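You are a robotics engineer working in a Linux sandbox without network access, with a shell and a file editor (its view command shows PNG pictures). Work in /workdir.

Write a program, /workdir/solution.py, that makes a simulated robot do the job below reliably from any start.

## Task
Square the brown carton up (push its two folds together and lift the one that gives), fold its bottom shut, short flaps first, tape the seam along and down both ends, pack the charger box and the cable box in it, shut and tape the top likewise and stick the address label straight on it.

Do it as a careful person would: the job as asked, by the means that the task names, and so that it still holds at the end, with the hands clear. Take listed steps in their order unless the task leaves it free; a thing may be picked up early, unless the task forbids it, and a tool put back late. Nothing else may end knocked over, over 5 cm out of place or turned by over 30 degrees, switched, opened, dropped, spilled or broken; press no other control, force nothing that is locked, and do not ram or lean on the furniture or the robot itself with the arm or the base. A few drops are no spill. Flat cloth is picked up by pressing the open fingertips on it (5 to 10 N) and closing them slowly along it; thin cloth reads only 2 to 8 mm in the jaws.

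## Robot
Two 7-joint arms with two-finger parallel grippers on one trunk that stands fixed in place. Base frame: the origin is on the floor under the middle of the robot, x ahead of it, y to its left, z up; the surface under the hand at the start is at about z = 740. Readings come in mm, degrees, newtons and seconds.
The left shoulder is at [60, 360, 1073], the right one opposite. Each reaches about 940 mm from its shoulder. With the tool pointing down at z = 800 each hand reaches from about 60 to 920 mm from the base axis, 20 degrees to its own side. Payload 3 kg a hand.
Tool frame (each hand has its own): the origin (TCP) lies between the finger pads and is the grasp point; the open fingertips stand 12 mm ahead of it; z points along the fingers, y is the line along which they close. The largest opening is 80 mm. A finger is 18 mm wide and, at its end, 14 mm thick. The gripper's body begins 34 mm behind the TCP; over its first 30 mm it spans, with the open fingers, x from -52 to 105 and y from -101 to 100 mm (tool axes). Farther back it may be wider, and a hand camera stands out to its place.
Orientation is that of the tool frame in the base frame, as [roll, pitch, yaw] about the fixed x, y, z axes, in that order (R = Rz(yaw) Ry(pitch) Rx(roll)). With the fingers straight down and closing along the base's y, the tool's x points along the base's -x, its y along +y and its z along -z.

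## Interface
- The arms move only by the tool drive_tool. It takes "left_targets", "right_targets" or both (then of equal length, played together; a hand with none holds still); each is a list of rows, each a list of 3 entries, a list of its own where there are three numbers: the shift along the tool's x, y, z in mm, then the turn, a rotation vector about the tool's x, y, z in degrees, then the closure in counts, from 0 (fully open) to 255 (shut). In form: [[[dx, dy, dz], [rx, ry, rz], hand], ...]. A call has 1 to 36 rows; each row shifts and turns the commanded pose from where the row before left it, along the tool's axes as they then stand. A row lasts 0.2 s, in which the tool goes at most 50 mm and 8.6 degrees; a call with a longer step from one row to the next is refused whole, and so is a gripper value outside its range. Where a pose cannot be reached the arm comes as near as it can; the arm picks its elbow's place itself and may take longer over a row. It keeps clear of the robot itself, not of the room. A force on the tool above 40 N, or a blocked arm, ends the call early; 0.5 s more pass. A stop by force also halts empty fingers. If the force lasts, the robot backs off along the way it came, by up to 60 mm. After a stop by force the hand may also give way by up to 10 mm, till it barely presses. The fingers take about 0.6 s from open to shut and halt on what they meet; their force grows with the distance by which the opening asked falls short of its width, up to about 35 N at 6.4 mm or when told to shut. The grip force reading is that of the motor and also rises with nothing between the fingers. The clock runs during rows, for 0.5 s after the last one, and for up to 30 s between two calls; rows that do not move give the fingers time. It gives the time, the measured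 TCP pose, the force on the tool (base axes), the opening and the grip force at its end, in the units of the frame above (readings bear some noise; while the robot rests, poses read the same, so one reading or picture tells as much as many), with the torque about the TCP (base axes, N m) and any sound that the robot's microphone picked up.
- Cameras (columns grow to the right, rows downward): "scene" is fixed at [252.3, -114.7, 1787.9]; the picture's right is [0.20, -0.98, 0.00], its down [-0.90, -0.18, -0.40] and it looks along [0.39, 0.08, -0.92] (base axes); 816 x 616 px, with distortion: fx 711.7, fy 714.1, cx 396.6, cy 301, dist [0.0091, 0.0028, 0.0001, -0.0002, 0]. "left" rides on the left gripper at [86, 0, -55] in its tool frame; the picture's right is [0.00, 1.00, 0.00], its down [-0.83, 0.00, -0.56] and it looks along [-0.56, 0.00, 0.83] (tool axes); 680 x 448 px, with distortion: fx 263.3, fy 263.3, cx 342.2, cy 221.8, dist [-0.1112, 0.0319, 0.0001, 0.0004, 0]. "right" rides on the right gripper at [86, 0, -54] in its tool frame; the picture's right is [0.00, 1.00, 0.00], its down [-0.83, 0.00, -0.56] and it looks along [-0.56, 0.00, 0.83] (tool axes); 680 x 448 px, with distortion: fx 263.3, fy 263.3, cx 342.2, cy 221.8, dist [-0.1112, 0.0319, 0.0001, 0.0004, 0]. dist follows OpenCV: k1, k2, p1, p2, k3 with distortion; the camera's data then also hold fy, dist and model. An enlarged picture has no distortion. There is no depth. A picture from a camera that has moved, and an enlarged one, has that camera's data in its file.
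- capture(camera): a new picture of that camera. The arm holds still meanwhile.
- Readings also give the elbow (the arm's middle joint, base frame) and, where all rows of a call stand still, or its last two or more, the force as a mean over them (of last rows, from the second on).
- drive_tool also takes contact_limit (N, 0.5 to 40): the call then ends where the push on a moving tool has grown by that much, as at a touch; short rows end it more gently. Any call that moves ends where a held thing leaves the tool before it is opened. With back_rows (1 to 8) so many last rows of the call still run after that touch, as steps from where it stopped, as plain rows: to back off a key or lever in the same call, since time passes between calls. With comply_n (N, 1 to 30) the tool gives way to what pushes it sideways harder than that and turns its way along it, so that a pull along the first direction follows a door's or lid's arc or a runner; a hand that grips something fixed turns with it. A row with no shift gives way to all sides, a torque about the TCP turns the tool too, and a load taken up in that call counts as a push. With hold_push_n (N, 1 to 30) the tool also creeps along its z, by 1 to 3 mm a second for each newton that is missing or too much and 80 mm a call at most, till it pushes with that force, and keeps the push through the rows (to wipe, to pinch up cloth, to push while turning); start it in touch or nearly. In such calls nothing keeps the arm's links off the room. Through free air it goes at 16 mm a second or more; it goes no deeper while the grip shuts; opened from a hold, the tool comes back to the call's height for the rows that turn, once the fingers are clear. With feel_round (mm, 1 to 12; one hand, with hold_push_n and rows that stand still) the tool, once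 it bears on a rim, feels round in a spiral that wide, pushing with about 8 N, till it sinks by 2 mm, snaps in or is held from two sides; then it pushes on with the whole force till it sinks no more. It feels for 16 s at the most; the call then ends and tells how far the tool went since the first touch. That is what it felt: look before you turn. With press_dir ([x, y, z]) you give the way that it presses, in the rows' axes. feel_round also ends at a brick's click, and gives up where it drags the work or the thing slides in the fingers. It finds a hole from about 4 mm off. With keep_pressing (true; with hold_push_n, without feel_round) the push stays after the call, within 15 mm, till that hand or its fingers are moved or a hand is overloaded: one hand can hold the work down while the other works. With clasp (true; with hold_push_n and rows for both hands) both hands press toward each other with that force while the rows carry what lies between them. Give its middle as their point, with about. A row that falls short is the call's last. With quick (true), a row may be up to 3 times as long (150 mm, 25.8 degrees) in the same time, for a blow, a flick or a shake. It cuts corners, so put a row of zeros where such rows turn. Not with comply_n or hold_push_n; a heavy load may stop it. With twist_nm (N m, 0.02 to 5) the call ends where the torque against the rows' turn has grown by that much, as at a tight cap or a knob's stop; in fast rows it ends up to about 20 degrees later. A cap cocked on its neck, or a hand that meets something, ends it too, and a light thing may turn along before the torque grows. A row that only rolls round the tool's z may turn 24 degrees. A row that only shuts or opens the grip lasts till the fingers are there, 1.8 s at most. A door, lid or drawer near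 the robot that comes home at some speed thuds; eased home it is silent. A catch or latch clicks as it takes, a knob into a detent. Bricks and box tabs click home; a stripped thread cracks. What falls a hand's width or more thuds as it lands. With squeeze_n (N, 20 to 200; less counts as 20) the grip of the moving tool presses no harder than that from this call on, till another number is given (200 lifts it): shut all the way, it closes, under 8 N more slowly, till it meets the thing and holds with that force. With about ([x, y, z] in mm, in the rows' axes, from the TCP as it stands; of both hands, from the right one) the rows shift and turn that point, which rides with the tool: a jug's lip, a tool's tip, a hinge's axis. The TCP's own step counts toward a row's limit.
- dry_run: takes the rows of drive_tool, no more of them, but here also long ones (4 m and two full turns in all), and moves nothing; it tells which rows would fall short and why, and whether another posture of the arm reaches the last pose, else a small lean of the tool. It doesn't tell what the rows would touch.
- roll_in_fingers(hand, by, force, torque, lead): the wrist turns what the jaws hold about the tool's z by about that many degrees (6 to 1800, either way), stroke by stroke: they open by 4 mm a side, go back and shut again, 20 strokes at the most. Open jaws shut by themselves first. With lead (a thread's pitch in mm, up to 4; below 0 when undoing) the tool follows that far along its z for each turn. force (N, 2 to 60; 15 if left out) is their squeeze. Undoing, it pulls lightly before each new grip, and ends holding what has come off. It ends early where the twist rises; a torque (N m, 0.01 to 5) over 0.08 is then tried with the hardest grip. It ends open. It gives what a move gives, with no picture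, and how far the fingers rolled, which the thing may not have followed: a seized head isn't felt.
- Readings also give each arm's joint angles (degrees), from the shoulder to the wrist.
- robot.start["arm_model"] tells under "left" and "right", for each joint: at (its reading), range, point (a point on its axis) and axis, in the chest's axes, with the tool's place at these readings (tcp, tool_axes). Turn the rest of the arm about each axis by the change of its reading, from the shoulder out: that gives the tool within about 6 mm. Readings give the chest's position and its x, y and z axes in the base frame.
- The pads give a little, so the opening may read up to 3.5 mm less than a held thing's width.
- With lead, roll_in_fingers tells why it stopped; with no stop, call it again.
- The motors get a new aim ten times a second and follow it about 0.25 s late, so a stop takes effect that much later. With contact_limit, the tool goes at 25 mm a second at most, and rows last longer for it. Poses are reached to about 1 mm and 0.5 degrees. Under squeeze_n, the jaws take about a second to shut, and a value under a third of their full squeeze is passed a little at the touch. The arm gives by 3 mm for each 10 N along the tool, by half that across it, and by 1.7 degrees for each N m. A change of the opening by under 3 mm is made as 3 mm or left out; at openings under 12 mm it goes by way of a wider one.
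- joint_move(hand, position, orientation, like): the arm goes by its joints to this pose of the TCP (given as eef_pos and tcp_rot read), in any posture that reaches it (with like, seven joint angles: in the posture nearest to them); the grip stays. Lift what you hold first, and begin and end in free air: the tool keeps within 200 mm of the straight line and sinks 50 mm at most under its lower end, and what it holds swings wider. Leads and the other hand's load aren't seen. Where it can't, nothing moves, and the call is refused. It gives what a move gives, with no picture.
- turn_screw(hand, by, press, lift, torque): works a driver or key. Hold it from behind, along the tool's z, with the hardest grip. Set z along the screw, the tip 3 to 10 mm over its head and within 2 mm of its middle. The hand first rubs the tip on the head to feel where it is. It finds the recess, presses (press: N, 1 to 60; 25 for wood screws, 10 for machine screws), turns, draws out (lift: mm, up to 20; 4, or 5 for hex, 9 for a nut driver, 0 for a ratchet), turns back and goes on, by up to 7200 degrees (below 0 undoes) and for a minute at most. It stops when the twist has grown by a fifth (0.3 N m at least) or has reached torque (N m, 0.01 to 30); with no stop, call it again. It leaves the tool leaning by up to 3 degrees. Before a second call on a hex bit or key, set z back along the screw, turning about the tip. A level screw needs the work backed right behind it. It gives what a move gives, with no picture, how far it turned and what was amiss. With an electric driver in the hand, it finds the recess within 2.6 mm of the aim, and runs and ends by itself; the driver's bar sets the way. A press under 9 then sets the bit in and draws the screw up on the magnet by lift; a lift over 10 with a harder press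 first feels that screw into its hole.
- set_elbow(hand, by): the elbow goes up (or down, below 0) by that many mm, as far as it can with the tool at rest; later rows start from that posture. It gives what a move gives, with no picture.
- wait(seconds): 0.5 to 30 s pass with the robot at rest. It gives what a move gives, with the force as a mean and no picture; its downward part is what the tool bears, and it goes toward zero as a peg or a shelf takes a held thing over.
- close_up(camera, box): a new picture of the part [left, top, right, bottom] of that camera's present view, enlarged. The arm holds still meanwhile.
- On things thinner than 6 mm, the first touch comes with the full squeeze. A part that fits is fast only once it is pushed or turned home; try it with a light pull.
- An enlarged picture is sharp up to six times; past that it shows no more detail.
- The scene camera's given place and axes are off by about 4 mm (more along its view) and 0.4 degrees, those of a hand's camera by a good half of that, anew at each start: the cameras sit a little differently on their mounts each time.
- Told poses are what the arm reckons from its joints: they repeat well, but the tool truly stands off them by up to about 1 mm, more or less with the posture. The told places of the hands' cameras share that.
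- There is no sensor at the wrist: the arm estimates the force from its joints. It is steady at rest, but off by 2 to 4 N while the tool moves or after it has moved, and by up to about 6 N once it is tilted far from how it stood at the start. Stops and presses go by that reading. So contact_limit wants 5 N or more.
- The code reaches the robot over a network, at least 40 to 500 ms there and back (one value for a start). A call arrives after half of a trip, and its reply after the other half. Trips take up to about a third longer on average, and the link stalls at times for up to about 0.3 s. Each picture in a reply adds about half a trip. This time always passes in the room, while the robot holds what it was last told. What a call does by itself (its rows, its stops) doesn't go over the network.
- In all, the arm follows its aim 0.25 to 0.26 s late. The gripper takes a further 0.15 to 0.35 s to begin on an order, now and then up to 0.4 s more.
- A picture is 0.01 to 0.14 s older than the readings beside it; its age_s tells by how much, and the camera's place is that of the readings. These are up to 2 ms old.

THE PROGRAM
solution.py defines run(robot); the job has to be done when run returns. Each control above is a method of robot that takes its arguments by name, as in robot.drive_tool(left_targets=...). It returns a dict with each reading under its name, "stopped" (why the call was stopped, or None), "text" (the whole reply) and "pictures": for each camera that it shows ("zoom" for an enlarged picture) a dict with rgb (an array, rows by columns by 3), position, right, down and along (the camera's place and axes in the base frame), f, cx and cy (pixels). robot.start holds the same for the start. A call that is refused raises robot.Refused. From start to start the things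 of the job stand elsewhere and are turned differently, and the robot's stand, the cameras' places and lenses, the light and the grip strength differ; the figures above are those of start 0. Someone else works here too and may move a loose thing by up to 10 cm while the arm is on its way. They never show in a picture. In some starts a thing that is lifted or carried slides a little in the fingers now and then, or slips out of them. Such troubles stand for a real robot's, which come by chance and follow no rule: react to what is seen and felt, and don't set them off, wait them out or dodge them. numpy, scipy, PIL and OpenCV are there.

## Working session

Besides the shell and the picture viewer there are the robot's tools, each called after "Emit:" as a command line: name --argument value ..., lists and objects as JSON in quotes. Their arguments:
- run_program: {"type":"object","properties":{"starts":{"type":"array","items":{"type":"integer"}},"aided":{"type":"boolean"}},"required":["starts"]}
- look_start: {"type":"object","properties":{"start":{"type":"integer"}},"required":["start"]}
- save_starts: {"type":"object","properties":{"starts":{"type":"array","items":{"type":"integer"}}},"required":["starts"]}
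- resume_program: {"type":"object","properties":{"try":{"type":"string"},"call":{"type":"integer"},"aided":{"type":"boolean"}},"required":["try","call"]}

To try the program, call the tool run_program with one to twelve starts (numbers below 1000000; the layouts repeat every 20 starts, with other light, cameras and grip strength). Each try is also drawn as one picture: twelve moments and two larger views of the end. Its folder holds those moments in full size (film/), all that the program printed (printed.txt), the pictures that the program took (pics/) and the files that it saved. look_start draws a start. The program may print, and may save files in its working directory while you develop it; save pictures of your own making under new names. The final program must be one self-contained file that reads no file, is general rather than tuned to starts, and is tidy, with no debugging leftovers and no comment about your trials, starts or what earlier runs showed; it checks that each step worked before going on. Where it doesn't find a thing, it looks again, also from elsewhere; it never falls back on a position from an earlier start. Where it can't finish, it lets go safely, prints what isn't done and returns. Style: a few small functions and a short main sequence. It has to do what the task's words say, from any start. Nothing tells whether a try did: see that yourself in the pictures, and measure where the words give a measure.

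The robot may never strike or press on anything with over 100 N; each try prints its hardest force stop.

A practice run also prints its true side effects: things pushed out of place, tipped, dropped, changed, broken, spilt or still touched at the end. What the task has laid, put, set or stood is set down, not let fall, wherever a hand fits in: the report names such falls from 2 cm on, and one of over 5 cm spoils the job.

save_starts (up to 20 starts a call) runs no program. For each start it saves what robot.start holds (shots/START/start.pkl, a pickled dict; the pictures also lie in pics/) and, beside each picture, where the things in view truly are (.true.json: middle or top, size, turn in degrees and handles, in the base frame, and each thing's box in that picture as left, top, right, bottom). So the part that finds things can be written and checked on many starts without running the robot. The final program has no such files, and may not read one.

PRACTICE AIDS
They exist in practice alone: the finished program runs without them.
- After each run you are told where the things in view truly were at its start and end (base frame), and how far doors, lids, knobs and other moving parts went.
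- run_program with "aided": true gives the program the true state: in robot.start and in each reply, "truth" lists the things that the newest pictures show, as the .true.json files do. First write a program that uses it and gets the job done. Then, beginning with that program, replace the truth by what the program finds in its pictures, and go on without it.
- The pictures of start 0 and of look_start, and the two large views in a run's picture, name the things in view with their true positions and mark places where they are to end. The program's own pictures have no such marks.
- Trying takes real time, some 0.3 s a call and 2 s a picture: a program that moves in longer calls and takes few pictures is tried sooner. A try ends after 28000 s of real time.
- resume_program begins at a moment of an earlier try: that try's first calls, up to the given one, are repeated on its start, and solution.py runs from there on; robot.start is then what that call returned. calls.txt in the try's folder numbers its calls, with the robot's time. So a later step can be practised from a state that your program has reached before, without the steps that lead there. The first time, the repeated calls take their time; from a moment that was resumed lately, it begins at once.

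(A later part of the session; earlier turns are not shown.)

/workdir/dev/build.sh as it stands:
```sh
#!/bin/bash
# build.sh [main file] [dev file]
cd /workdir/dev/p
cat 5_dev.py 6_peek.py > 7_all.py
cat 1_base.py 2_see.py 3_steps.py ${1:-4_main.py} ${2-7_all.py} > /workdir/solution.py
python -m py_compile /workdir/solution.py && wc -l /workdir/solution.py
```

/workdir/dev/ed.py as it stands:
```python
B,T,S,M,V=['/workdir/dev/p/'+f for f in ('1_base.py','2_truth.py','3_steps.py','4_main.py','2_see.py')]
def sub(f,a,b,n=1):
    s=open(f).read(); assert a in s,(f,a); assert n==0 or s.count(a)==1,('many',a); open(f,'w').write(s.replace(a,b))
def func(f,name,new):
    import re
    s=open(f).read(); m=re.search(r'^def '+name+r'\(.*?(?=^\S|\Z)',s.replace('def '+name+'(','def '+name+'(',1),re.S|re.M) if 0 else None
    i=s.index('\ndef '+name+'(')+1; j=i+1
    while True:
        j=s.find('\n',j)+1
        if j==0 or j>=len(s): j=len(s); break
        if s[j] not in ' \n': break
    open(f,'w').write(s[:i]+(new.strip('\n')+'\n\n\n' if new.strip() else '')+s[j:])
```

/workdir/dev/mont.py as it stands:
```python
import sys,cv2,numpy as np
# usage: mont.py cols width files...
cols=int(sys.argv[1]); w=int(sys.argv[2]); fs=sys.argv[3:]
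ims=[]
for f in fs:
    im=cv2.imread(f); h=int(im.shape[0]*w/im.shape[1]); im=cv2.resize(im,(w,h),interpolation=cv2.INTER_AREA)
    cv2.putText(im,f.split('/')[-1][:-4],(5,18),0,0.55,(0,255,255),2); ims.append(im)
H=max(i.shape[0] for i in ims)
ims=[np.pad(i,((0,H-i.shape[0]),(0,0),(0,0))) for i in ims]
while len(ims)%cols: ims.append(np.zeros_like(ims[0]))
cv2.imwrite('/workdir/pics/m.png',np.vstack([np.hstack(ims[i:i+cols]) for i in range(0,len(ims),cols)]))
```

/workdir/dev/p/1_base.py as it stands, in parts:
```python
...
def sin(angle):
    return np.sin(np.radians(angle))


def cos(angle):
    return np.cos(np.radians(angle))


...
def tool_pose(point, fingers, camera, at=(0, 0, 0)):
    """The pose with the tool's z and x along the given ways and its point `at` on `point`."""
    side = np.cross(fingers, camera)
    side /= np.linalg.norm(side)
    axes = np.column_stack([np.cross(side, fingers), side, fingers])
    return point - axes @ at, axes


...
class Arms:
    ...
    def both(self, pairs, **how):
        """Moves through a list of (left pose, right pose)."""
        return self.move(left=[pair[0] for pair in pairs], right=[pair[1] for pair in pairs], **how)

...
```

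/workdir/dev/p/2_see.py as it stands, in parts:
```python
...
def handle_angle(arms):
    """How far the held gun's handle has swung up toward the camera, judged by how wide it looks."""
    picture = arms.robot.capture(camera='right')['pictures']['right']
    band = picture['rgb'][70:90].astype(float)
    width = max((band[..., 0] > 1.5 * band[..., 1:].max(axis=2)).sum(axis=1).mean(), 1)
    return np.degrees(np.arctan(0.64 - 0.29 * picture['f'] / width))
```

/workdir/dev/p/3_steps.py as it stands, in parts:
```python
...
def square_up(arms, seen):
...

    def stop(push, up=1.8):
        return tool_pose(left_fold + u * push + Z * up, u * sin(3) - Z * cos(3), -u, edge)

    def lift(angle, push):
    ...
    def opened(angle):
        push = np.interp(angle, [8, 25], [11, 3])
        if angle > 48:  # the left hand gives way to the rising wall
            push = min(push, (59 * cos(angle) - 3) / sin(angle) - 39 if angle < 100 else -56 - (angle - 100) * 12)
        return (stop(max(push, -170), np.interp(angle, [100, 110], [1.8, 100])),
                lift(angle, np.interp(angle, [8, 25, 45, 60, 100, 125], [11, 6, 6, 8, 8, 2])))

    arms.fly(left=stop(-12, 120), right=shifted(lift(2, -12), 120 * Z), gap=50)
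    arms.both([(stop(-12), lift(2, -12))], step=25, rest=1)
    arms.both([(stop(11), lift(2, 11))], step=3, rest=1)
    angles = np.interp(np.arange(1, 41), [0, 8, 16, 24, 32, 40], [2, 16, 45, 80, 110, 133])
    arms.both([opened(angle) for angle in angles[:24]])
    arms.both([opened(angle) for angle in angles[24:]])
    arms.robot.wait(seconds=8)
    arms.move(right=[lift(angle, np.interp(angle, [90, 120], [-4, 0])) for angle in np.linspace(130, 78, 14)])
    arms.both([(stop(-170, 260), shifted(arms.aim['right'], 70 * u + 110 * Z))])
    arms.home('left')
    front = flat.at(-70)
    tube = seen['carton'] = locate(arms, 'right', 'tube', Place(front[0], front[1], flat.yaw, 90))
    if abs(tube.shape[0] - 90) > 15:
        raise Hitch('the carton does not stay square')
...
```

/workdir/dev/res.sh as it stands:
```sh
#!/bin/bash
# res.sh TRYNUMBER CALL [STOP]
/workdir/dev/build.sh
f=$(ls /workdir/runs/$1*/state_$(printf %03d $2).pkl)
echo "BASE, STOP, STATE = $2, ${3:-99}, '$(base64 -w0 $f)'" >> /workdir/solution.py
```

Emit:
resume_program --try "049_start1" --call 101 --aided true

```text
start 1: the program ran to its end; ended at 360 s after 54 calls; force stops 0; side effects: none; picture: runs/051_start1/film.png
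truly, at the start (base frame, mm): brown carton middle [629.0, -121.0, 742.0], turned -107.0 degrees; charger box middle [653.0, 101.0, 758.0], turned -41.0 degrees; brown carton inside top [586.0, -108.0, 813.0], turned -107.0 degrees; cable box middle [710.0, 241.0, 753.0], turned -124.0 degrees; address label middle [876.0, 153.0, 815.0], turned -79.0 degrees; brown carton back wall middle [588.0, -254.0, 751.0], turned to 178.0 degrees (shut 90.0, open 0.0); brown carton back top flap middle [671.0, -279.0, 751.0], turned to 0.0 degrees (shut 90.0, open 0.0); brown carton back bottom flap middle [506.0, -230.0, 751.0], turned to 0.0 degrees (shut 90.0, open 0.0); red tape gun middle [645.0, -484.0, 769.0], turned 7.0 degrees; brown carton front top flap middle [711.0, -145.0, 742.0], turned to 0.0 degrees (shut 90.0, open 0.0); brown carton left wall middle [637.0, -92.0, 748.0], turned to 2.0 degrees (shut 90.0, open 0.0); brown carton front bottom flap middle [546.0, -96.0, 742.0], turned to 0.0 degrees (shut 90.0, open 0.0); brown carton left top flap middle [716.0, -115.0, 748.0], turned to 0.0 degrees (shut 90.0, open 0.0); brown carton left bottom flap middle [558.0, -68.0, 748.0], turned to 0.0 degrees (shut 90.0, open 0.0); leaflet middle [979.0, -169.0, 873.0], turned -91.0 degrees
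truly, at the end (base frame, mm): brown carton middle [544.0, 37.0, 861.0], turned 171.0 degrees; charger box middle [419.0, 264.0, 758.0], turned -90.0 degrees; brown carton inside top [532.0, -34.0, 906.0], turned 171.0 degrees; cable box middle [545.0, 264.0, 753.0], turned -90.0 degrees; address label middle [876.0, 153.0, 815.0], turned -79.0 degrees; brown carton back bottom flap middle [520.0, -68.0, 912.0], turned to 90.2 degrees (shut 90.0, open 0.0); brown carton back wall middle [514.0, -103.0, 861.0], turned to 92.7 degrees (shut 90.0, open 0.0); brown carton front bottom flap middle [538.0, 2.0, 912.0], turned to 90.3 degrees (shut 90.0, open 0.0); brown carton right bottom flap middle [464.0, -24.0, 908.0], turned to 89.9 degrees (shut 90.0, open 0.0); brown carton left bottom flap middle [595.0, -42.0, 908.0], turned to 89.9 degrees (shut 90.0, open 0.0); brown carton right wall middle [429.0, -17.0, 861.0], turned to 87.3 degrees (shut 90.0, open 0.0); red tape gun middle [654.0, -479.0, 769.0], turned 8.0 degrees; brown carton back top flap middle [515.0, -103.0, 775.0], turned to 1.1 degrees (shut 90.0, open 0.0)
truly, parts that move: brown carton back wall turns from 90 (shut) to 0 (open) degrees: 178 at the start, 92.7 to 178 on the way, 92.7 at the end; brown carton back top flap turns from 90 (shut) to 0 (open) degrees: 0 at the start, 0 to 1.2 on the way, 1.1 at the end; brown carton back bottom flap turns from 90 (shut) to 0 (open) degrees: 0 at the start, 0 to 90.5 on the way, 90.2 at the end; brown carton front top flap turns from 90 (shut) to 0 (open) degrees: 0 at the start, 0 to 1.1 on the way, 0.8 at the end; brown carton left wall turns from 90 (shut) to 0 (open) degrees: 2 at the start, 2 to 87.3 on the way, 87.3 at the end; brown carton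 front bottom flap turns from 90 (shut) to 0 (open) degrees: 0 at the start, 0 to 90.3 on the way, 90.3 at the end; brown carton left top flap turns from 90 (shut) to 0 (open) degrees: 0 at the start, 0 to 0 on the way, -0 at the end; brown carton left bottom flap turns from 90 (shut) to 0 (open) degrees: 0 at the start, 0 to 90.5 on the way, 89.9 at the end
```

```bash
cd /workdir; grep -v '^#' runs/051_start1/log.txt; grep -E 'short|stopped' runs/051_start1/log.txt; grep -E 'pick_gun|put_gun' runs/051_start1/log.txt | cut -c1-130; python dev/mont.py 3 450 $(ls runs/051_start1/pics/*zoom.png | tail -3)
```

```text
== 8 taking the tape gun @101
sag 3.0961041362888544
== 9 taping the bottom @110
in T0.1 F-2,-4 o22.1 L-4,22 
sag 2.2526076656883536
wind -2 0 T-0.1 F0,-3 o22.1 L-4,22 
up T-0.1 F-0,-4 o22.1 L-4,22 
wind -4 0 T-0.4 F0,-4 o22.1 L-4,22 
up T-0.2 F1,-5 o22.1 L-4,22 
wind -6 0 T-0.4 F1,-3 o22.1 L-4,22 
up T-0.3 F0,-4 o22.2 L-4,22 
wind -2 4 T-0.3 F1,-2 o22.7 L-4,22  rip
up T-0.3 F1,-4 o22.9 L-4,22 
up T-0.4 F1,-4 o25.0 L-4,22  rip
unw T0.1 F-3,-4 o22.1 L-4,22 
hop T0.4 F-4,-4 o22.1 L-3,22 
land T0.4 F-3,2 o22.1 L-2,21  rip
land T0.5 F-2,8 o22.1 L-2,21 
gap -0.04999999999999982
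top T0.6 F-1,8 o22.1 L-2,21  rip
top T0.5 F-1,6 o22.1 L-3,24  rip, rip
top T0.5 F-1,6 o22.1 L-2,24  rip, rip
turn T0.6 F-3,-4 o22.1 L-1,23 
hop T0.5 F-2,-3 o22.1 L-1,23 
touch T0.9 F-6,-4 o22.4 L-1,23 
wind T1.0 F-6,-5 o25.9 L-2,23  rip
down T0.9 F-6,-3 o25.9 L-1,23 
cut T0.8 F-10,-0 o26.4 L-1,23  snap
unw T0.4 F-2,-3 o23.7 L-2,23 
off T0.4 F-3,-4 o22.1 L-2,23 
sag 3.3281393443060647
== 10 peek @148
== 11 turning the carton over @155
#104 t245 pick_gun:749 R[606,-504,856] F[0,-1,0] T[0.1,0.0,-0.2] o70.2 g0 q[-28,22,13,124,-9,34,-17]
#105 t247 pick_gun:750 R[606,-504,767] F[0,0,1] T[0.0,0.0,-0.1] o70.2 g0 q[-25,34,9,122,-13,25,-14]
#106 t249 pick_gun:751 R[606,-504,766] F[1,-1,1] T[0.2,0.1,-0.1] o22.1 g22 q[-25,34,10,122,-13,25,-14]
#108 t252 pick_gun:755 R[500,-425,768] F[1,0,-2] T[0.1,0.3,-0.0] o22.1 g22 q[-18,23,7,145,-13,12,1]
#109 t257 pick_gun:756 R[546,-523,983] F[-2,1,-6] T[-0.0,0.6,-0.5] o22.1 g22 q[-56,40,29,90,24,111,-26]
#142 t326 put_gun_down:761 R[545,-522,983] F[-2,0,-5] T[-0.0,0.5,-0.6] o22.1 g22 q[-36,36,4,89,33,116,-34]
#143 t331 put_gun_down:762 R[501,-424,769] F[0,0,-2] T[-0.1,-0.2,-0.0] o22.1 g22 q[0,23,-6,146,11,12,-16]
#144 t333 put_gun_down:764 R[606,-503,767] F[0,-1,-2] T[-0.1,0.1,-0.0] o22.1 g22 q[-8,34,-6,122,7,25,-28]
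#145 t336 put_gun_down:765 R[606,-503,767] F[0,-1,-1] T[0.1,0.0,0.0] o70.2 g0 q[-9,34,-5,122,7,24,-28]
#146 t337 put_gun_down:766 R[606,-504,917] F[0,0,0] T[-0.1,-0.0,-0.0] o70.2 g0 q[-7,15,-8,124,3,41,-25]
#147 t339 put_gun_down:767 R[429,-379,1119] F[1,-2,0] T[0.1,0.0,-0.0] o70.2 g0 q[-2,-34,-1,144,-1,70,-2]
```

View /workdir/pics/m.png

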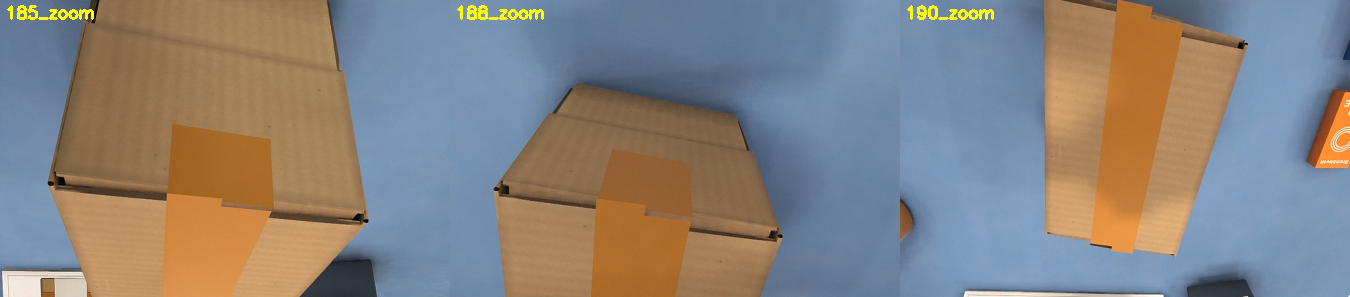

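```bash
cd /workdir
ls runs/049_start4/film; python dev/mont.py 3 520 runs/002_start15/pics/00[12]_zoom.png runs/003_start15/pics/00[12]_zoom.png $(ls runs/049_start4/film/* | tail -2)
```

```text
00_0s.png
01_16s.png
02_29s.png
03_40s.png
04_54s.png
05_68s.png
06_77s.png
07_90s.png
08_102s.png
09_119s.png
10_133s.png
11_141s.png
```

View /workdir/pics/m.png

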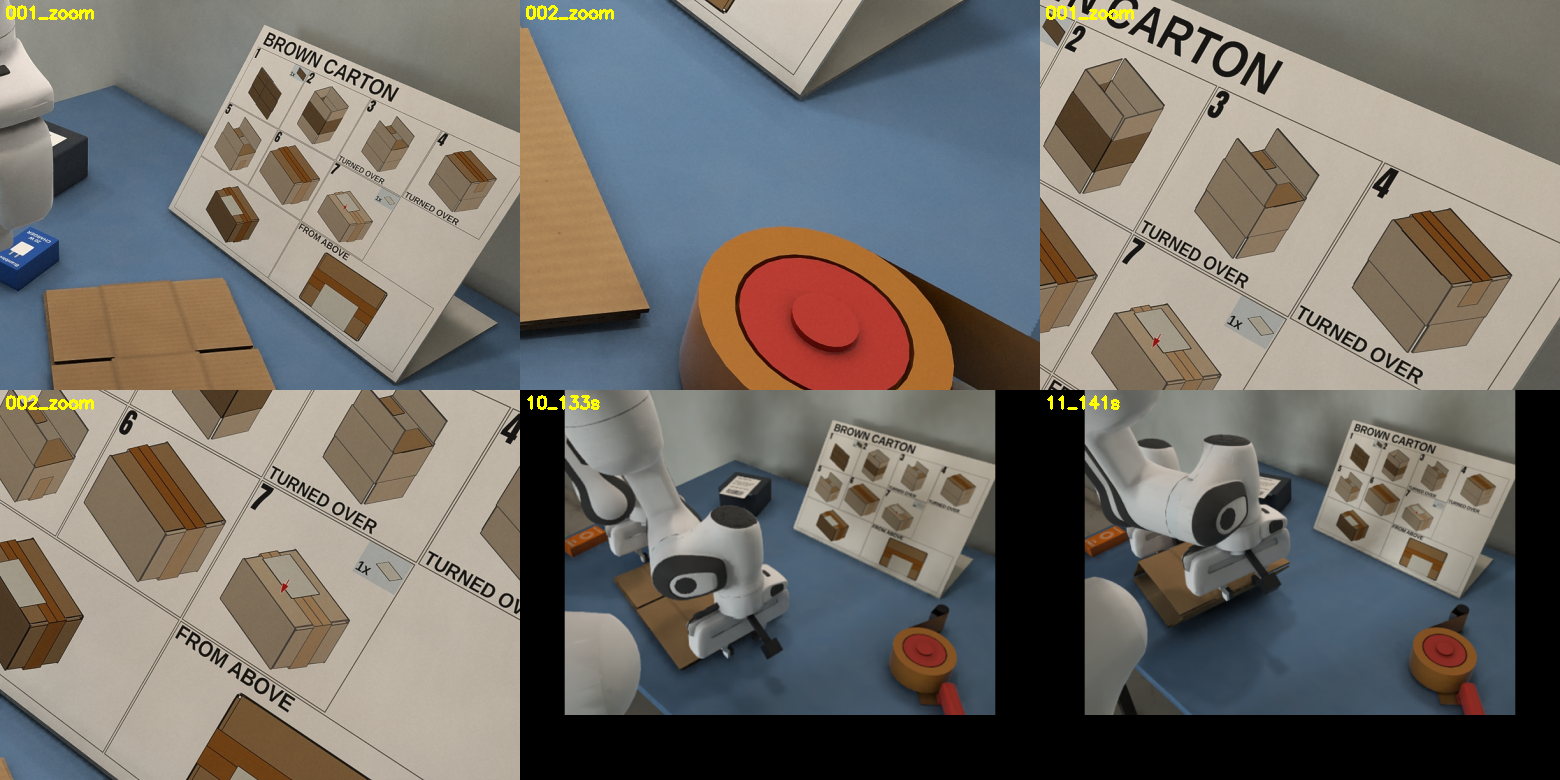

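```bash
cd /workdir/dev; python - <<'E'
from ed import *
sub(S,"""    def stop(push, up=1.8):
        return tool_pose(left_fold + u * push + Z * up, u * sin(3) - Z * cos(3), -u, edge)
""","""    def stop(push, up=0.0, tilt=3.0):
        return tool_pose(left_fold + u * push + Z * (up + 0.9 + 18 * sin(tilt)), u * sin(tilt) - Z * cos(tilt), -u, edge)
""")
sub(S,"""        push = np.interp(angle, [8, 25], [11, 3])
        if angle > 48:  # the left hand gives way to the rising wall
            push = min(push, (59 * cos(angle) - 3) / sin(angle) - 39 if angle < 100 else -56 - (angle - 100) * 12)
        return (stop(max(push, -170), np.interp(angle, [100, 110], [1.8, 100])),
""","""        \"\"\"The left hand leans back from the rising wall, and then gives way to it.\"\"\"
        return (stop(np.interp(angle, [8, 25, 45, 68, 100, 112], [11, 3, 4, 2, -56, -170]),
                     np.interp(angle, [75, 90, 112], [0, 40, 100]), np.interp(angle, [25, 45], [3, 28])),
""")
sub(S,"    arms.both([opened(angle) for angle in angles[:24]])\n    arms.both([opened(angle) for angle in angles[24:]])","    for k in range(0, 40, 3): arms.both([opened(angle) for angle in angles[k:k + 3]])")
E
./res.sh 049_start4 53 3; python mock.py v 4 | grep square
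```

```text
975 /workdir/solution.py
  square_up 518 right m44 518 [ 401. -110. 1137.] [ -9. -32.  38. 133.  20.  74.  19.] tab438 feed362 board600
  square_up 551 left m33 551 [ 459.  240. 1032.] [  2. -21.  14. 146.   8.  54. -26.] tab173 feed123 board263
  square_up 551 right m19 551 [ 425. -296.  881.] [ 19.  -8. -10. 162.  -3.  26. -65.] tab182 feed324 board356
  square_up 552 left m47 552 [511.  77. 849.] [ -4.  22.  34. 131. -19.  30. -59.] tab53 feed124 board185
  square_up 552 right m19 552 [ 425. -296.  857.] [ 30.  -3. -21. 162.  -3.  21. -65.] tab62 feed324 board278
  square_up 553 left m51 553 [510.  74. 753.] [  7.  35.  21. 127. -27.  21. -53.] tab53 feed126 board186
  square_up 553 right m24 553 [ 426. -293.  761.] [ 20.  19.  -5. 157.  22.   4. -83.] tab61 feed313 board272
  square_up 555 left m44 555 [535. 181. 840.] [ -41.   31.   54.  136.    7.   27. -101.] tab14 feed81 board176
  square_up 555 right m23 555 [ 433. -260.  823.] [ 46.   7. -28. 158.  12.  16. -71.] tab65 feed198 board274
  square_up 557 right m29 557 [ 452. -177.  896.] [118.  36. -89. 146.  53.  47. -89.] tab163 feed200 board289
  square_up 558 left m45 558 [547. 234. 895.] [ -51.   20.   60.  136.    7.   36. -101.] tab165 feed124 board999
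  square_up 558 right m27 558 [ 437. -245. 1006.] [ 125.   57. -113.  147.   53.   74. -101.] tab224 feed271 board360
  square_up 559 left m34 559 [ 430.  330. 1120.] [-65. -61.  51. 140.  43.  89. -35.] tab320 feed244 board999
  square_up 561 right m26 561 [ 424. -225. 1024.] [ 128.   63. -116.  148.   55.   79.  -92.] tab322 feed311 board454
```

Emit:
resume_program --try "049_start4" --call 53 --aided true

```text
start 4: the program ran to its end; ended at 146 s after 12 calls; force stops 1, the hardest at 40 N; side effects: pc carton is still touched; pc carton right is still touched; pc carton back is still touched; pc carton left is still touched; picture: runs/052_start4/film.png
truly, at the start (base frame, mm): brown carton middle [517.0, -236.0, 742.0], turned -34.0 degrees; charger box middle [738.0, -102.0, 758.0], turned -131.0 degrees; brown carton inside top [493.0, -274.0, 813.0], turned -34.0 degrees; cable box middle [573.0, 122.0, 753.0], turned -129.0 degrees; address label middle [810.0, 75.0, 815.0], turned -72.0 degrees; brown carton back bottom flap middle [586.0, -386.0, 751.0], turned to 0.0 degrees (shut 90.0, open 0.0); brown carton right bottom flap middle [614.0, -399.0, 744.0], turned to -0.0 degrees (shut 90.0, open 0.0); red tape gun middle [579.0, -603.0, 769.0], turned 37.0 degrees; brown carton back wall middle [634.0, -314.0, 751.0], turned to 178.0 degrees (shut 90.0, open 0.0); brown carton front bottom flap middle [470.0, -308.0, 742.0], turned to 0.0 degrees (shut 90.0, open 0.0); label feeder middle [834.0, 83.0, 777.0], turned -72.0 degrees; brown carton left bottom flap middle [447.0, -289.0, 748.0], turned to 0.0 degrees (shut 90.0, open 0.0); brown carton left top flap middle [538.0, -151.0, 748.0], turned to 0.0 degrees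 (shut 90.0, open 0.0); brown carton left wall middle [492.0, -220.0, 748.0], turned to 2.0 degrees (shut 90.0, open 0.0); brown carton front top flap middle [565.0, -164.0, 742.0], turned to 0.0 degrees (shut 90.0, open 0.0); brown carton back top flap middle [682.0, -242.0, 751.0], turned to 0.0 degrees (shut 90.0, open 0.0)
truly, at the end (base frame, mm): brown carton middle [485.0, -33.0, 745.0], turned -102.0 degrees; charger box middle [542.0, 261.0, 758.0], turned -90.0 degrees; brown carton inside top [441.0, -26.0, 817.0], turned -102.0 degrees; cable box middle [417.0, 262.0, 753.0], turned -90.0 degrees; address label middle [810.0, 75.0, 815.0], turned -72.0 degrees; brown carton left wall middle [496.0, 24.0, 806.0], turned to 53.3 degrees (shut 90.0, open 0.0); brown carton right wall middle [455.0, -175.0, 798.0], turned to 53.3 degrees (shut 90.0, open 0.0); brown carton back wall middle [467.0, -118.0, 858.0], turned to 126.7 degrees (shut 90.0, open 0.0); brown carton left top flap middle [577.0, 7.0, 806.0], turned to 0.0 degrees (shut 90.0, open 0.0); brown carton left bottom flap middle [416.0, 41.0, 807.0], turned to 0.0 degrees (shut 90.0, open 0.0); brown carton right top flap middle [536.0, -191.0, 797.0], turned to 0.0 degrees (shut 90.0, open 0.0); brown carton right bottom flap middle [375.0, -158.0, 798.0], turned to -0.0 degrees (shut 90.0, open 0.0); brown carton back top flap middle [552.0, -135.0, 858.0], turned to 0.0 degrees (shut 90.0, open 0.0); brown carton back bottom flap middle [383.0, -100.0, 859.0], turned to 0.0 degrees (shut 90.0, open 0.0); brown carton front top flap middle [569.0, -50.0, 745.0], turned to 0.2 degrees (shut 90.0, open 0.0); brown carton front bottom flap middle [400.0, -15.0, 745.0], turned to 0.1 degrees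 (shut 90.0, open 0.0)
truly, parts that move: brown carton back bottom flap turns from 90 (shut) to 0 (open) degrees: 0 at the start, 0 to 0 on the way, 0 at the end; brown carton right bottom flap turns from 90 (shut) to 0 (open) degrees: -0 at the start, -0 to -0 on the way, -0 at the end; brown carton back wall turns from 90 (shut) to 0 (open) degrees: 178 at the start, 126.7 to 178 on the way, 126.7 at the end; brown carton front bottom flap turns from 90 (shut) to 0 (open) degrees: 0 at the start, 0 to 0.1 on the way, 0.1 at the end; brown carton left bottom flap turns from 90 (shut) to 0 (open) degrees: 0 at the start, 0 to 0 on the way, 0 at the end; brown carton left top flap turns from 90 (shut) to 0 (open) degrees: 0 at the start, 0 to 0 on the way, 0 at the end; brown carton left wall turns from 90 (shut) to 0 (open) degrees: 2 at the start, 2 to 53.3 on the way, 53.3 at the end; brown carton front top flap turns from 90 (shut) to 0 (open) degrees: 0 at the start, 0 to 0.2 on the way, 0.2 at the end
HITCH ['square_up:555', 'both:203', 'move:156'] stopped in row 2 (right hand): the force on the tool passed its limit at 40 N (the readings are from after the stop); the commanded pose is now the measured one
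```

```bash
cd /workdir; sed -E 's/ T\[[^]]*\]//g; s/ o[0-9.]+ g[0-9]+//g; s/ q\[[^]]*\]//g' runs/052_start4/log.txt
```

```text
== 2 squaring the carton @53
#54 t125 look:927 R[404,-108,1136] F[2,0,-2]
#55 t125 r flat 467,-106,-102 (0.5)
#56 t130 square_up:551 L[508,80,874] F[-1,-1,1] R[430,-292,881] F[0,0,-2]
#57 t132 square_up:552 L[508,80,753] F[0,-1,0] R[430,-293,760] F[2,1,-2]
#58 t135 square_up:553 L[506,69,753] F[4,26,4] R[432,-280,760] F[-6,-29,3]
#59 t137 square_up:555 L[507,69,753] F[4,26,4] R[432,-279,770] F[-5,-28,2]
#60 t138 square_up:555 L[507,69,753] F[4,24,4] R[432,-277,782] F[-4,-27,2]
#61 t140 square_up:555 L[506,70,753] F[5,19,2] R[434,-273,799] F[-4,-22,2]
#62 t141 square_up:555 L[507,73,753] F[4,15,0] R[437,-262,822] F[-2,-15,5]
#63 t143 square_up:555 L[508,75,755] F[4,15,-1] R[440,-247,843] F[-4,-18,12]
#64 t144 square_up:555 L[508,77,756] F[4,16,-1] R[446,-226,864] F[-9,-23,25]
#65 t146 square_up:555 L[509,78,755] F[2,1,-1] R[447,-225,866] F[0,-3,-1] stopped in row 2 (right hand): the force on the tool passed its limit at 40 N (the readings are from after the stop); the commanded pose is now the measured one
```

```bash
cd /workdir/dev; python - <<'E'
from ed import *
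sub(S,"[8, 25, 45, 60, 100, 125], [11, 6, 6, 8, 8, 2]","[8, 25, 45, 60, 100, 125], [11, 6, 4, 3, 4, 2]")
E
./res.sh 049_start4 53 3; cat > lg.sh <<'E'
#!/bin/bash
sed -E 's/ T\[[^]]*\]//g; s/ o[0-9.]+ g[0-9]+//g; s/ q\[[^]]*\]//g' "$@"
E
chmod +x lg.sh
```

```text
975 /workdir/solution.py
```

Emit:
resume_program --try "049_start4" --call 53 --aided true

```text
start 4: the program ran to its end; ended at 185 s after 27 calls; force stops 0; side effects: none; picture: runs/053_start4/film.png
truly, at the start (base frame, mm): brown carton middle [517.0, -236.0, 742.0], turned -34.0 degrees; charger box middle [738.0, -102.0, 758.0], turned -131.0 degrees; brown carton inside top [493.0, -274.0, 813.0], turned -34.0 degrees; cable box middle [573.0, 122.0, 753.0], turned -129.0 degrees; address label middle [810.0, 75.0, 815.0], turned -72.0 degrees; brown carton back bottom flap middle [586.0, -386.0, 751.0], turned to 0.0 degrees (shut 90.0, open 0.0); brown carton right bottom flap middle [614.0, -399.0, 744.0], turned to -0.0 degrees (shut 90.0, open 0.0); red tape gun middle [579.0, -603.0, 769.0], turned 37.0 degrees; brown carton back wall middle [634.0, -314.0, 751.0], turned to 178.0 degrees (shut 90.0, open 0.0); brown carton front bottom flap middle [470.0, -308.0, 742.0], turned to 0.0 degrees (shut 90.0, open 0.0); label feeder middle [834.0, 83.0, 777.0], turned -72.0 degrees; brown carton left bottom flap middle [447.0, -289.0, 748.0], turned to 0.0 degrees (shut 90.0, open 0.0); brown carton left top flap middle [538.0, -151.0, 748.0], turned to 0.0 degrees (shut 90.0, open 0.0); brown carton left wall middle [492.0, -220.0, 748.0], turned to 2.0 degrees (shut 90.0, open 0.0); brown carton front top flap middle [565.0, -164.0, 742.0], turned to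 0.0 degrees (shut 90.0, open 0.0); brown carton back top flap middle [682.0, -242.0, 751.0], turned to 0.0 degrees (shut 90.0, open 0.0)
truly, at the end (base frame, mm): brown carton middle [516.0, 121.0, 755.0], turned -104.0 degrees; charger box middle [542.0, 261.0, 758.0], turned -90.0 degrees; brown carton inside top [470.0, 123.0, 826.0], turned -104.0 degrees; cable box middle [417.0, 262.0, 753.0], turned -90.0 degrees; address label middle [810.0, 75.0, 815.0], turned -72.0 degrees; brown carton left bottom flap middle [444.0, 175.0, 799.0], turned to 0.0 degrees (shut 90.0, open 0.0); brown carton left wall middle [524.0, 156.0, 799.0], turned to 30.6 degrees (shut 90.0, open 0.0); brown carton back bottom flap middle [401.0, 16.0, 814.0], turned to 0.0 degrees (shut 90.0, open 0.0); brown carton back wall middle [485.0, -4.0, 814.0], turned to 149.4 degrees (shut 90.0, open 0.0); brown carton front bottom flap middle [432.0, 142.0, 755.0], turned to 1.0 degrees (shut 90.0, open 0.0); brown carton left top flap middle [604.0, 136.0, 799.0], turned to 0.0 degrees (shut 90.0, open 0.0); brown carton right bottom flap middle [397.0, -19.0, 769.0], turned to -0.0 degrees (shut 90.0, open 0.0); brown carton right wall middle [477.0, -39.0, 770.0], turned to 30.6 degrees (shut 90.0, open 0.0)
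truly, parts that move: brown carton back bottom flap turns from 90 (shut) to 0 (open) degrees: 0 at the start, 0 to 0 on the way, 0 at the end; brown carton right bottom flap turns from 90 (shut) to 0 (open) degrees: -0 at the start, -0 to -0 on the way, -0 at the end; brown carton back wall turns from 90 (shut) to 0 (open) degrees: 178 at the start, 92.8 to 178 on the way, 149.4 at the end; brown carton front bottom flap turns from 90 (shut) to 0 (open) degrees: 0 at the start, 0 to 1 on the way, 1 at the end; brown carton left bottom flap turns from 90 (shut) to 0 (open) degrees: 0 at the start, 0 to 0 on the way, 0 at the end; brown carton left top flap turns from 90 (shut) to 0 (open) degrees: 0 at the start, 0 to 0 on the way, 0 at the end; brown carton left wall turns from 90 (shut) to 0 (open) degrees: 2 at the start, 2 to 87.2 on the way, 30.6 at the end; brown carton front top flap turns from 90 (shut) to 0 (open) degrees: 0 at the start, 0 to 0.4 on the way, 0.4 at the end
HITCH ['square_up:563'] the carton does not stay square
```

```bash
cd /workdir; dev/lg.sh runs/053_start4/log.txt | tail -20
```

```text
#60 t139 square_up:555 L[506,70,753] F[5,22,3] R[433,-277,781] F[-4,-24,3]
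#61 t141 square_up:555 L[506,71,753] F[2,17,2] R[434,-272,798] F[-2,-20,3]
#62 t142 square_up:555 L[506,73,754] F[2,12,0] R[437,-262,822] F[-2,-16,5]
#63 t144 square_up:555 L[507,74,755] F[3,11,-1] R[440,-248,844] F[-3,-16,9]
#64 t145 square_up:555 L[507,76,755] F[3,11,-1] R[446,-225,866] F[-3,-14,12]
#65 t147 square_up:555 L[507,76,755] F[2,11,0] R[452,-197,883] F[-3,-10,18]
#66 t148 square_up:555 L[510,93,768] F[0,1,-1] R[456,-167,889] F[1,-4,2]
#67 t150 square_up:555 L[514,112,799] F[0,1,-2] R[462,-141,890] F[1,-3,-1]
#68 t152 square_up:555 L[522,151,830] F[0,1,-1] R[467,-115,886] F[1,-2,-2]
#69 t153 square_up:555 L[541,239,856] F[0,-2,0] R[472,-91,880] F[0,-1,-1]
#70 t155 square_up:555 L[541,239,856] F[0,-1,0] R[476,-73,871] F[1,0,-1]
#71 t156 square_up:555 L[541,239,856] F[0,-1,1] R[479,-56,860] F[0,0,-1]
#72 t158 square_up:555 L[541,239,856] F[0,-1,0] R[480,-52,854] F[1,0,-1]
#74 t170 square_up:557 R[455,-172,895] F[2,1,-2]
#75 t173 square_up:558 L[541,236,1013] F[-1,-1,0] R[441,-240,1004] F[0,0,0]
#76 t177 square_up:559 L[430,329,1119] F[0,0,0]
#77 t181 look:927 R[306,-37,1181] F[-1,0,-1]
#78 t181 r tube 484,25,-12,107 (4.1)
#79 t184 look:927 R[308,26,1181] F[-1,0,-2]
#80 t184 r tube 487,38,-12,108 (4.2)
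```

```bash
cd /workdir/dev; python - <<'E'
from ed import *
sub(S,"[8, 25, 45, 60, 100, 125], [11, 6, 4, 3, 4, 2]","[8, 25, 45, 65, 80, 100, 125], [11, 6, 4, 3.5, 5, 5, 2]")
sub(S,"""[8, 25, 45, 68, 100, 112], [11, 3, 4, 2, -56, -170]),
                     np.interp(angle, [75, 90, 112], [0, 40, 100]), np.interp(angle, [25, 45], [3, 28])),""",
"""[8, 25, 45, 78, 100, 112], [11, 3, 4, 2, -38, -170]),
                     np.interp(angle, [82, 95, 112], [0, 40, 100]), np.interp(angle, [25, 45], [3, 30])),""")
E
./res.sh 049_start4 53 3
```

```text
975 /workdir/solution.py
```

Emit:
resume_program --try "049_start4" --call 53 --aided true

```text
start 4: the program ran to its end; ended at 180 s after 25 calls; force stops 0; side effects: none; picture: runs/054_start4/film.png
truly, at the start (base frame, mm): brown carton middle [517.0, -236.0, 742.0], turned -34.0 degrees; charger box middle [738.0, -102.0, 758.0], turned -131.0 degrees; brown carton inside top [493.0, -274.0, 813.0], turned -34.0 degrees; cable box middle [573.0, 122.0, 753.0], turned -129.0 degrees; address label middle [810.0, 75.0, 815.0], turned -72.0 degrees; brown carton back bottom flap middle [586.0, -386.0, 751.0], turned to 0.0 degrees (shut 90.0, open 0.0); brown carton right bottom flap middle [614.0, -399.0, 744.0], turned to -0.0 degrees (shut 90.0, open 0.0); red tape gun middle [579.0, -603.0, 769.0], turned 37.0 degrees; brown carton back wall middle [634.0, -314.0, 751.0], turned to 178.0 degrees (shut 90.0, open 0.0); brown carton front bottom flap middle [470.0, -308.0, 742.0], turned to 0.0 degrees (shut 90.0, open 0.0); label feeder middle [834.0, 83.0, 777.0], turned -72.0 degrees; brown carton left bottom flap middle [447.0, -289.0, 748.0], turned to 0.0 degrees (shut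 90.0, open 0.0); brown carton left top flap middle [538.0, -151.0, 748.0], turned to 0.0 degrees (shut 90.0, open 0.0); brown carton left wall middle [492.0, -220.0, 748.0], turned to 2.0 degrees (shut 90.0, open 0.0); brown carton front top flap middle [565.0, -164.0, 742.0], turned to 0.0 degrees (shut 90.0, open 0.0); brown carton back top flap middle [682.0, -242.0, 751.0], turned to 0.0 degrees (shut 90.0, open 0.0)
truly, at the end (base frame, mm): brown carton middle [481.0, -41.0, 742.0], turned -102.0 degrees; charger box middle [542.0, 261.0, 758.0], turned -90.0 degrees; brown carton inside top [437.0, -32.0, 813.0], turned -102.0 degrees; cable box middle [417.0, 262.0, 753.0], turned -90.0 degrees; address label middle [810.0, 75.0, 815.0], turned -72.0 degrees; brown carton back bottom flap middle [398.0, -18.0, 885.0], turned to 0.0 degrees (shut 90.0, open 0.0); brown carton back wall middle [482.0, -36.0, 885.0], turned to 88.1 degrees (shut 90.0, open 0.0); brown carton right bottom flap middle [380.0, -121.0, 814.0], turned to -0.0 degrees (shut 90.0, open 0.0); brown carton back top flap middle [566.0, -54.0, 885.0], turned to 0.0 degrees (shut 90.0, open 0.0); brown carton left bottom flap middle [422.0, 78.0, 814.0], turned to 0.0 degrees (shut 90.0, open 0.0); brown carton right wall middle [460.0, -138.0, 814.0], turned to 91.9 degrees (shut 90.0, open 0.0); brown carton left wall middle [503.0, 61.0, 814.0], turned to 91.9 degrees (shut 90.0, open 0.0); brown carton left top flap middle [583.0, 44.0, 814.0], turned to 0.0 degrees (shut 90.0, open 0.0); brown carton front bottom flap middle [397.0, -23.0, 742.0], turned to 0.1 degrees (shut 90.0, open 0.0)
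truly, parts that move: brown carton back bottom flap turns from 90 (shut) to 0 (open) degrees: 0 at the start, 0 to 0 on the way, 0 at the end; brown carton right bottom flap turns from 90 (shut) to 0 (open) degrees: -0 at the start, -0 to -0 on the way, -0 at the end; brown carton back wall turns from 90 (shut) to 0 (open) degrees: 178 at the start, 45 to 178 on the way, 88.1 at the end; brown carton front bottom flap turns from 90 (shut) to 0 (open) degrees: 0 at the start, 0 to 0.1 on the way, 0.1 at the end; brown carton left bottom flap turns from 90 (shut) to 0 (open) degrees: 0 at the start, 0 to 0 on the way, 0 at the end; brown carton left top flap turns from 90 (shut) to 0 (open) degrees: 0 at the start, 0 to 0 on the way, 0 at the end; brown carton left wall turns from 90 (shut) to 0 (open) degrees: 2 at the start, 2 to 135 on the way, 91.9 at the end; brown carton front top flap turns from 90 (shut) to 0 (open) degrees: 0 at the start, 0 to 0.2 on the way, 0.2 at the end
```

```bash
cd /workdir; dev/lg.sh runs/054_start4/log.txt | tail -17
```

```text
#62 t141 square_up:555 L[507,73,754] F[4,14,2] R[436,-262,823] F[-2,-16,6]
#63 t143 square_up:555 L[508,75,755] F[4,14,-1] R[440,-247,845] F[-2,-14,9]
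#64 t144 square_up:555 L[508,75,755] F[2,15,0] R[445,-226,866] F[-7,-15,16]
#65 t146 square_up:555 L[507,75,755] F[4,12,0] R[452,-197,884] F[-6,-12,23]
#66 t147 square_up:555 L[507,76,756] F[3,3,-1] R[458,-166,893] F[-3,-5,22]
#67 t149 square_up:555 L[510,94,783] F[1,-1,1] R[464,-139,896] F[-1,-1,22]
#68 t150 square_up:555 L[519,137,822] F[1,0,0] R[469,-112,893] F[2,2,17]
#69 t152 square_up:555 L[541,238,855] F[-1,-1,0] R[474,-89,886] F[5,4,14]
#70 t154 square_up:555 L[541,238,855] F[-1,-1,0] R[476,-72,873] F[1,2,4]
#71 t155 square_up:555 L[541,238,855] F[-1,-1,0] R[479,-56,860] F[1,0,1]
#72 t156 square_up:555 L[541,238,855] F[-1,0,0] R[481,-52,857] F[-1,-3,7]
#74 t169 square_up:557 R[455,-172,895] F[1,1,-1]
#75 t172 square_up:558 L[540,235,1013] F[1,1,1] R[441,-241,1005] F[0,0,0]
#76 t176 square_up:559 L[429,329,1119] F[0,1,0]
#77 t179 look:927 R[305,-37,1181] F[1,-1,-2]
#78 t179 r tube 485,-36,-103,90 (1.1)
== 3 standing it bottom up @78
```

```bash
cd /workdir/dev; ls; wc -l p/*.py
```

```text
aik.py
build.sh
col.py
e1.py
e2.py
e3.py
e4.py
e4_flaps.py
e4_tape.py
e5.py
ed.py
geo.py
gfit.py
kin.py
lay.py
lg.sh
lib.py
lib0.py
looks.py
mock.py
mont.py
p
res.sh
sq.py
st.py
t1.py
t2.py
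t3.py
t4.py
t5.py
tops.py
vshow.py
vtest.py
  215 p/1_base.py
  207 p/2_see.py
   58 p/2_truth.py
  457 p/3_steps.py
   36 p/4_main.py
   50 p/5_dev.py
   10 p/6_peek.py
   60 p/7_all.py
   50 p/x1.py
   50 p/x1_keep.py
   20 p/x2.py
 1213 total
```

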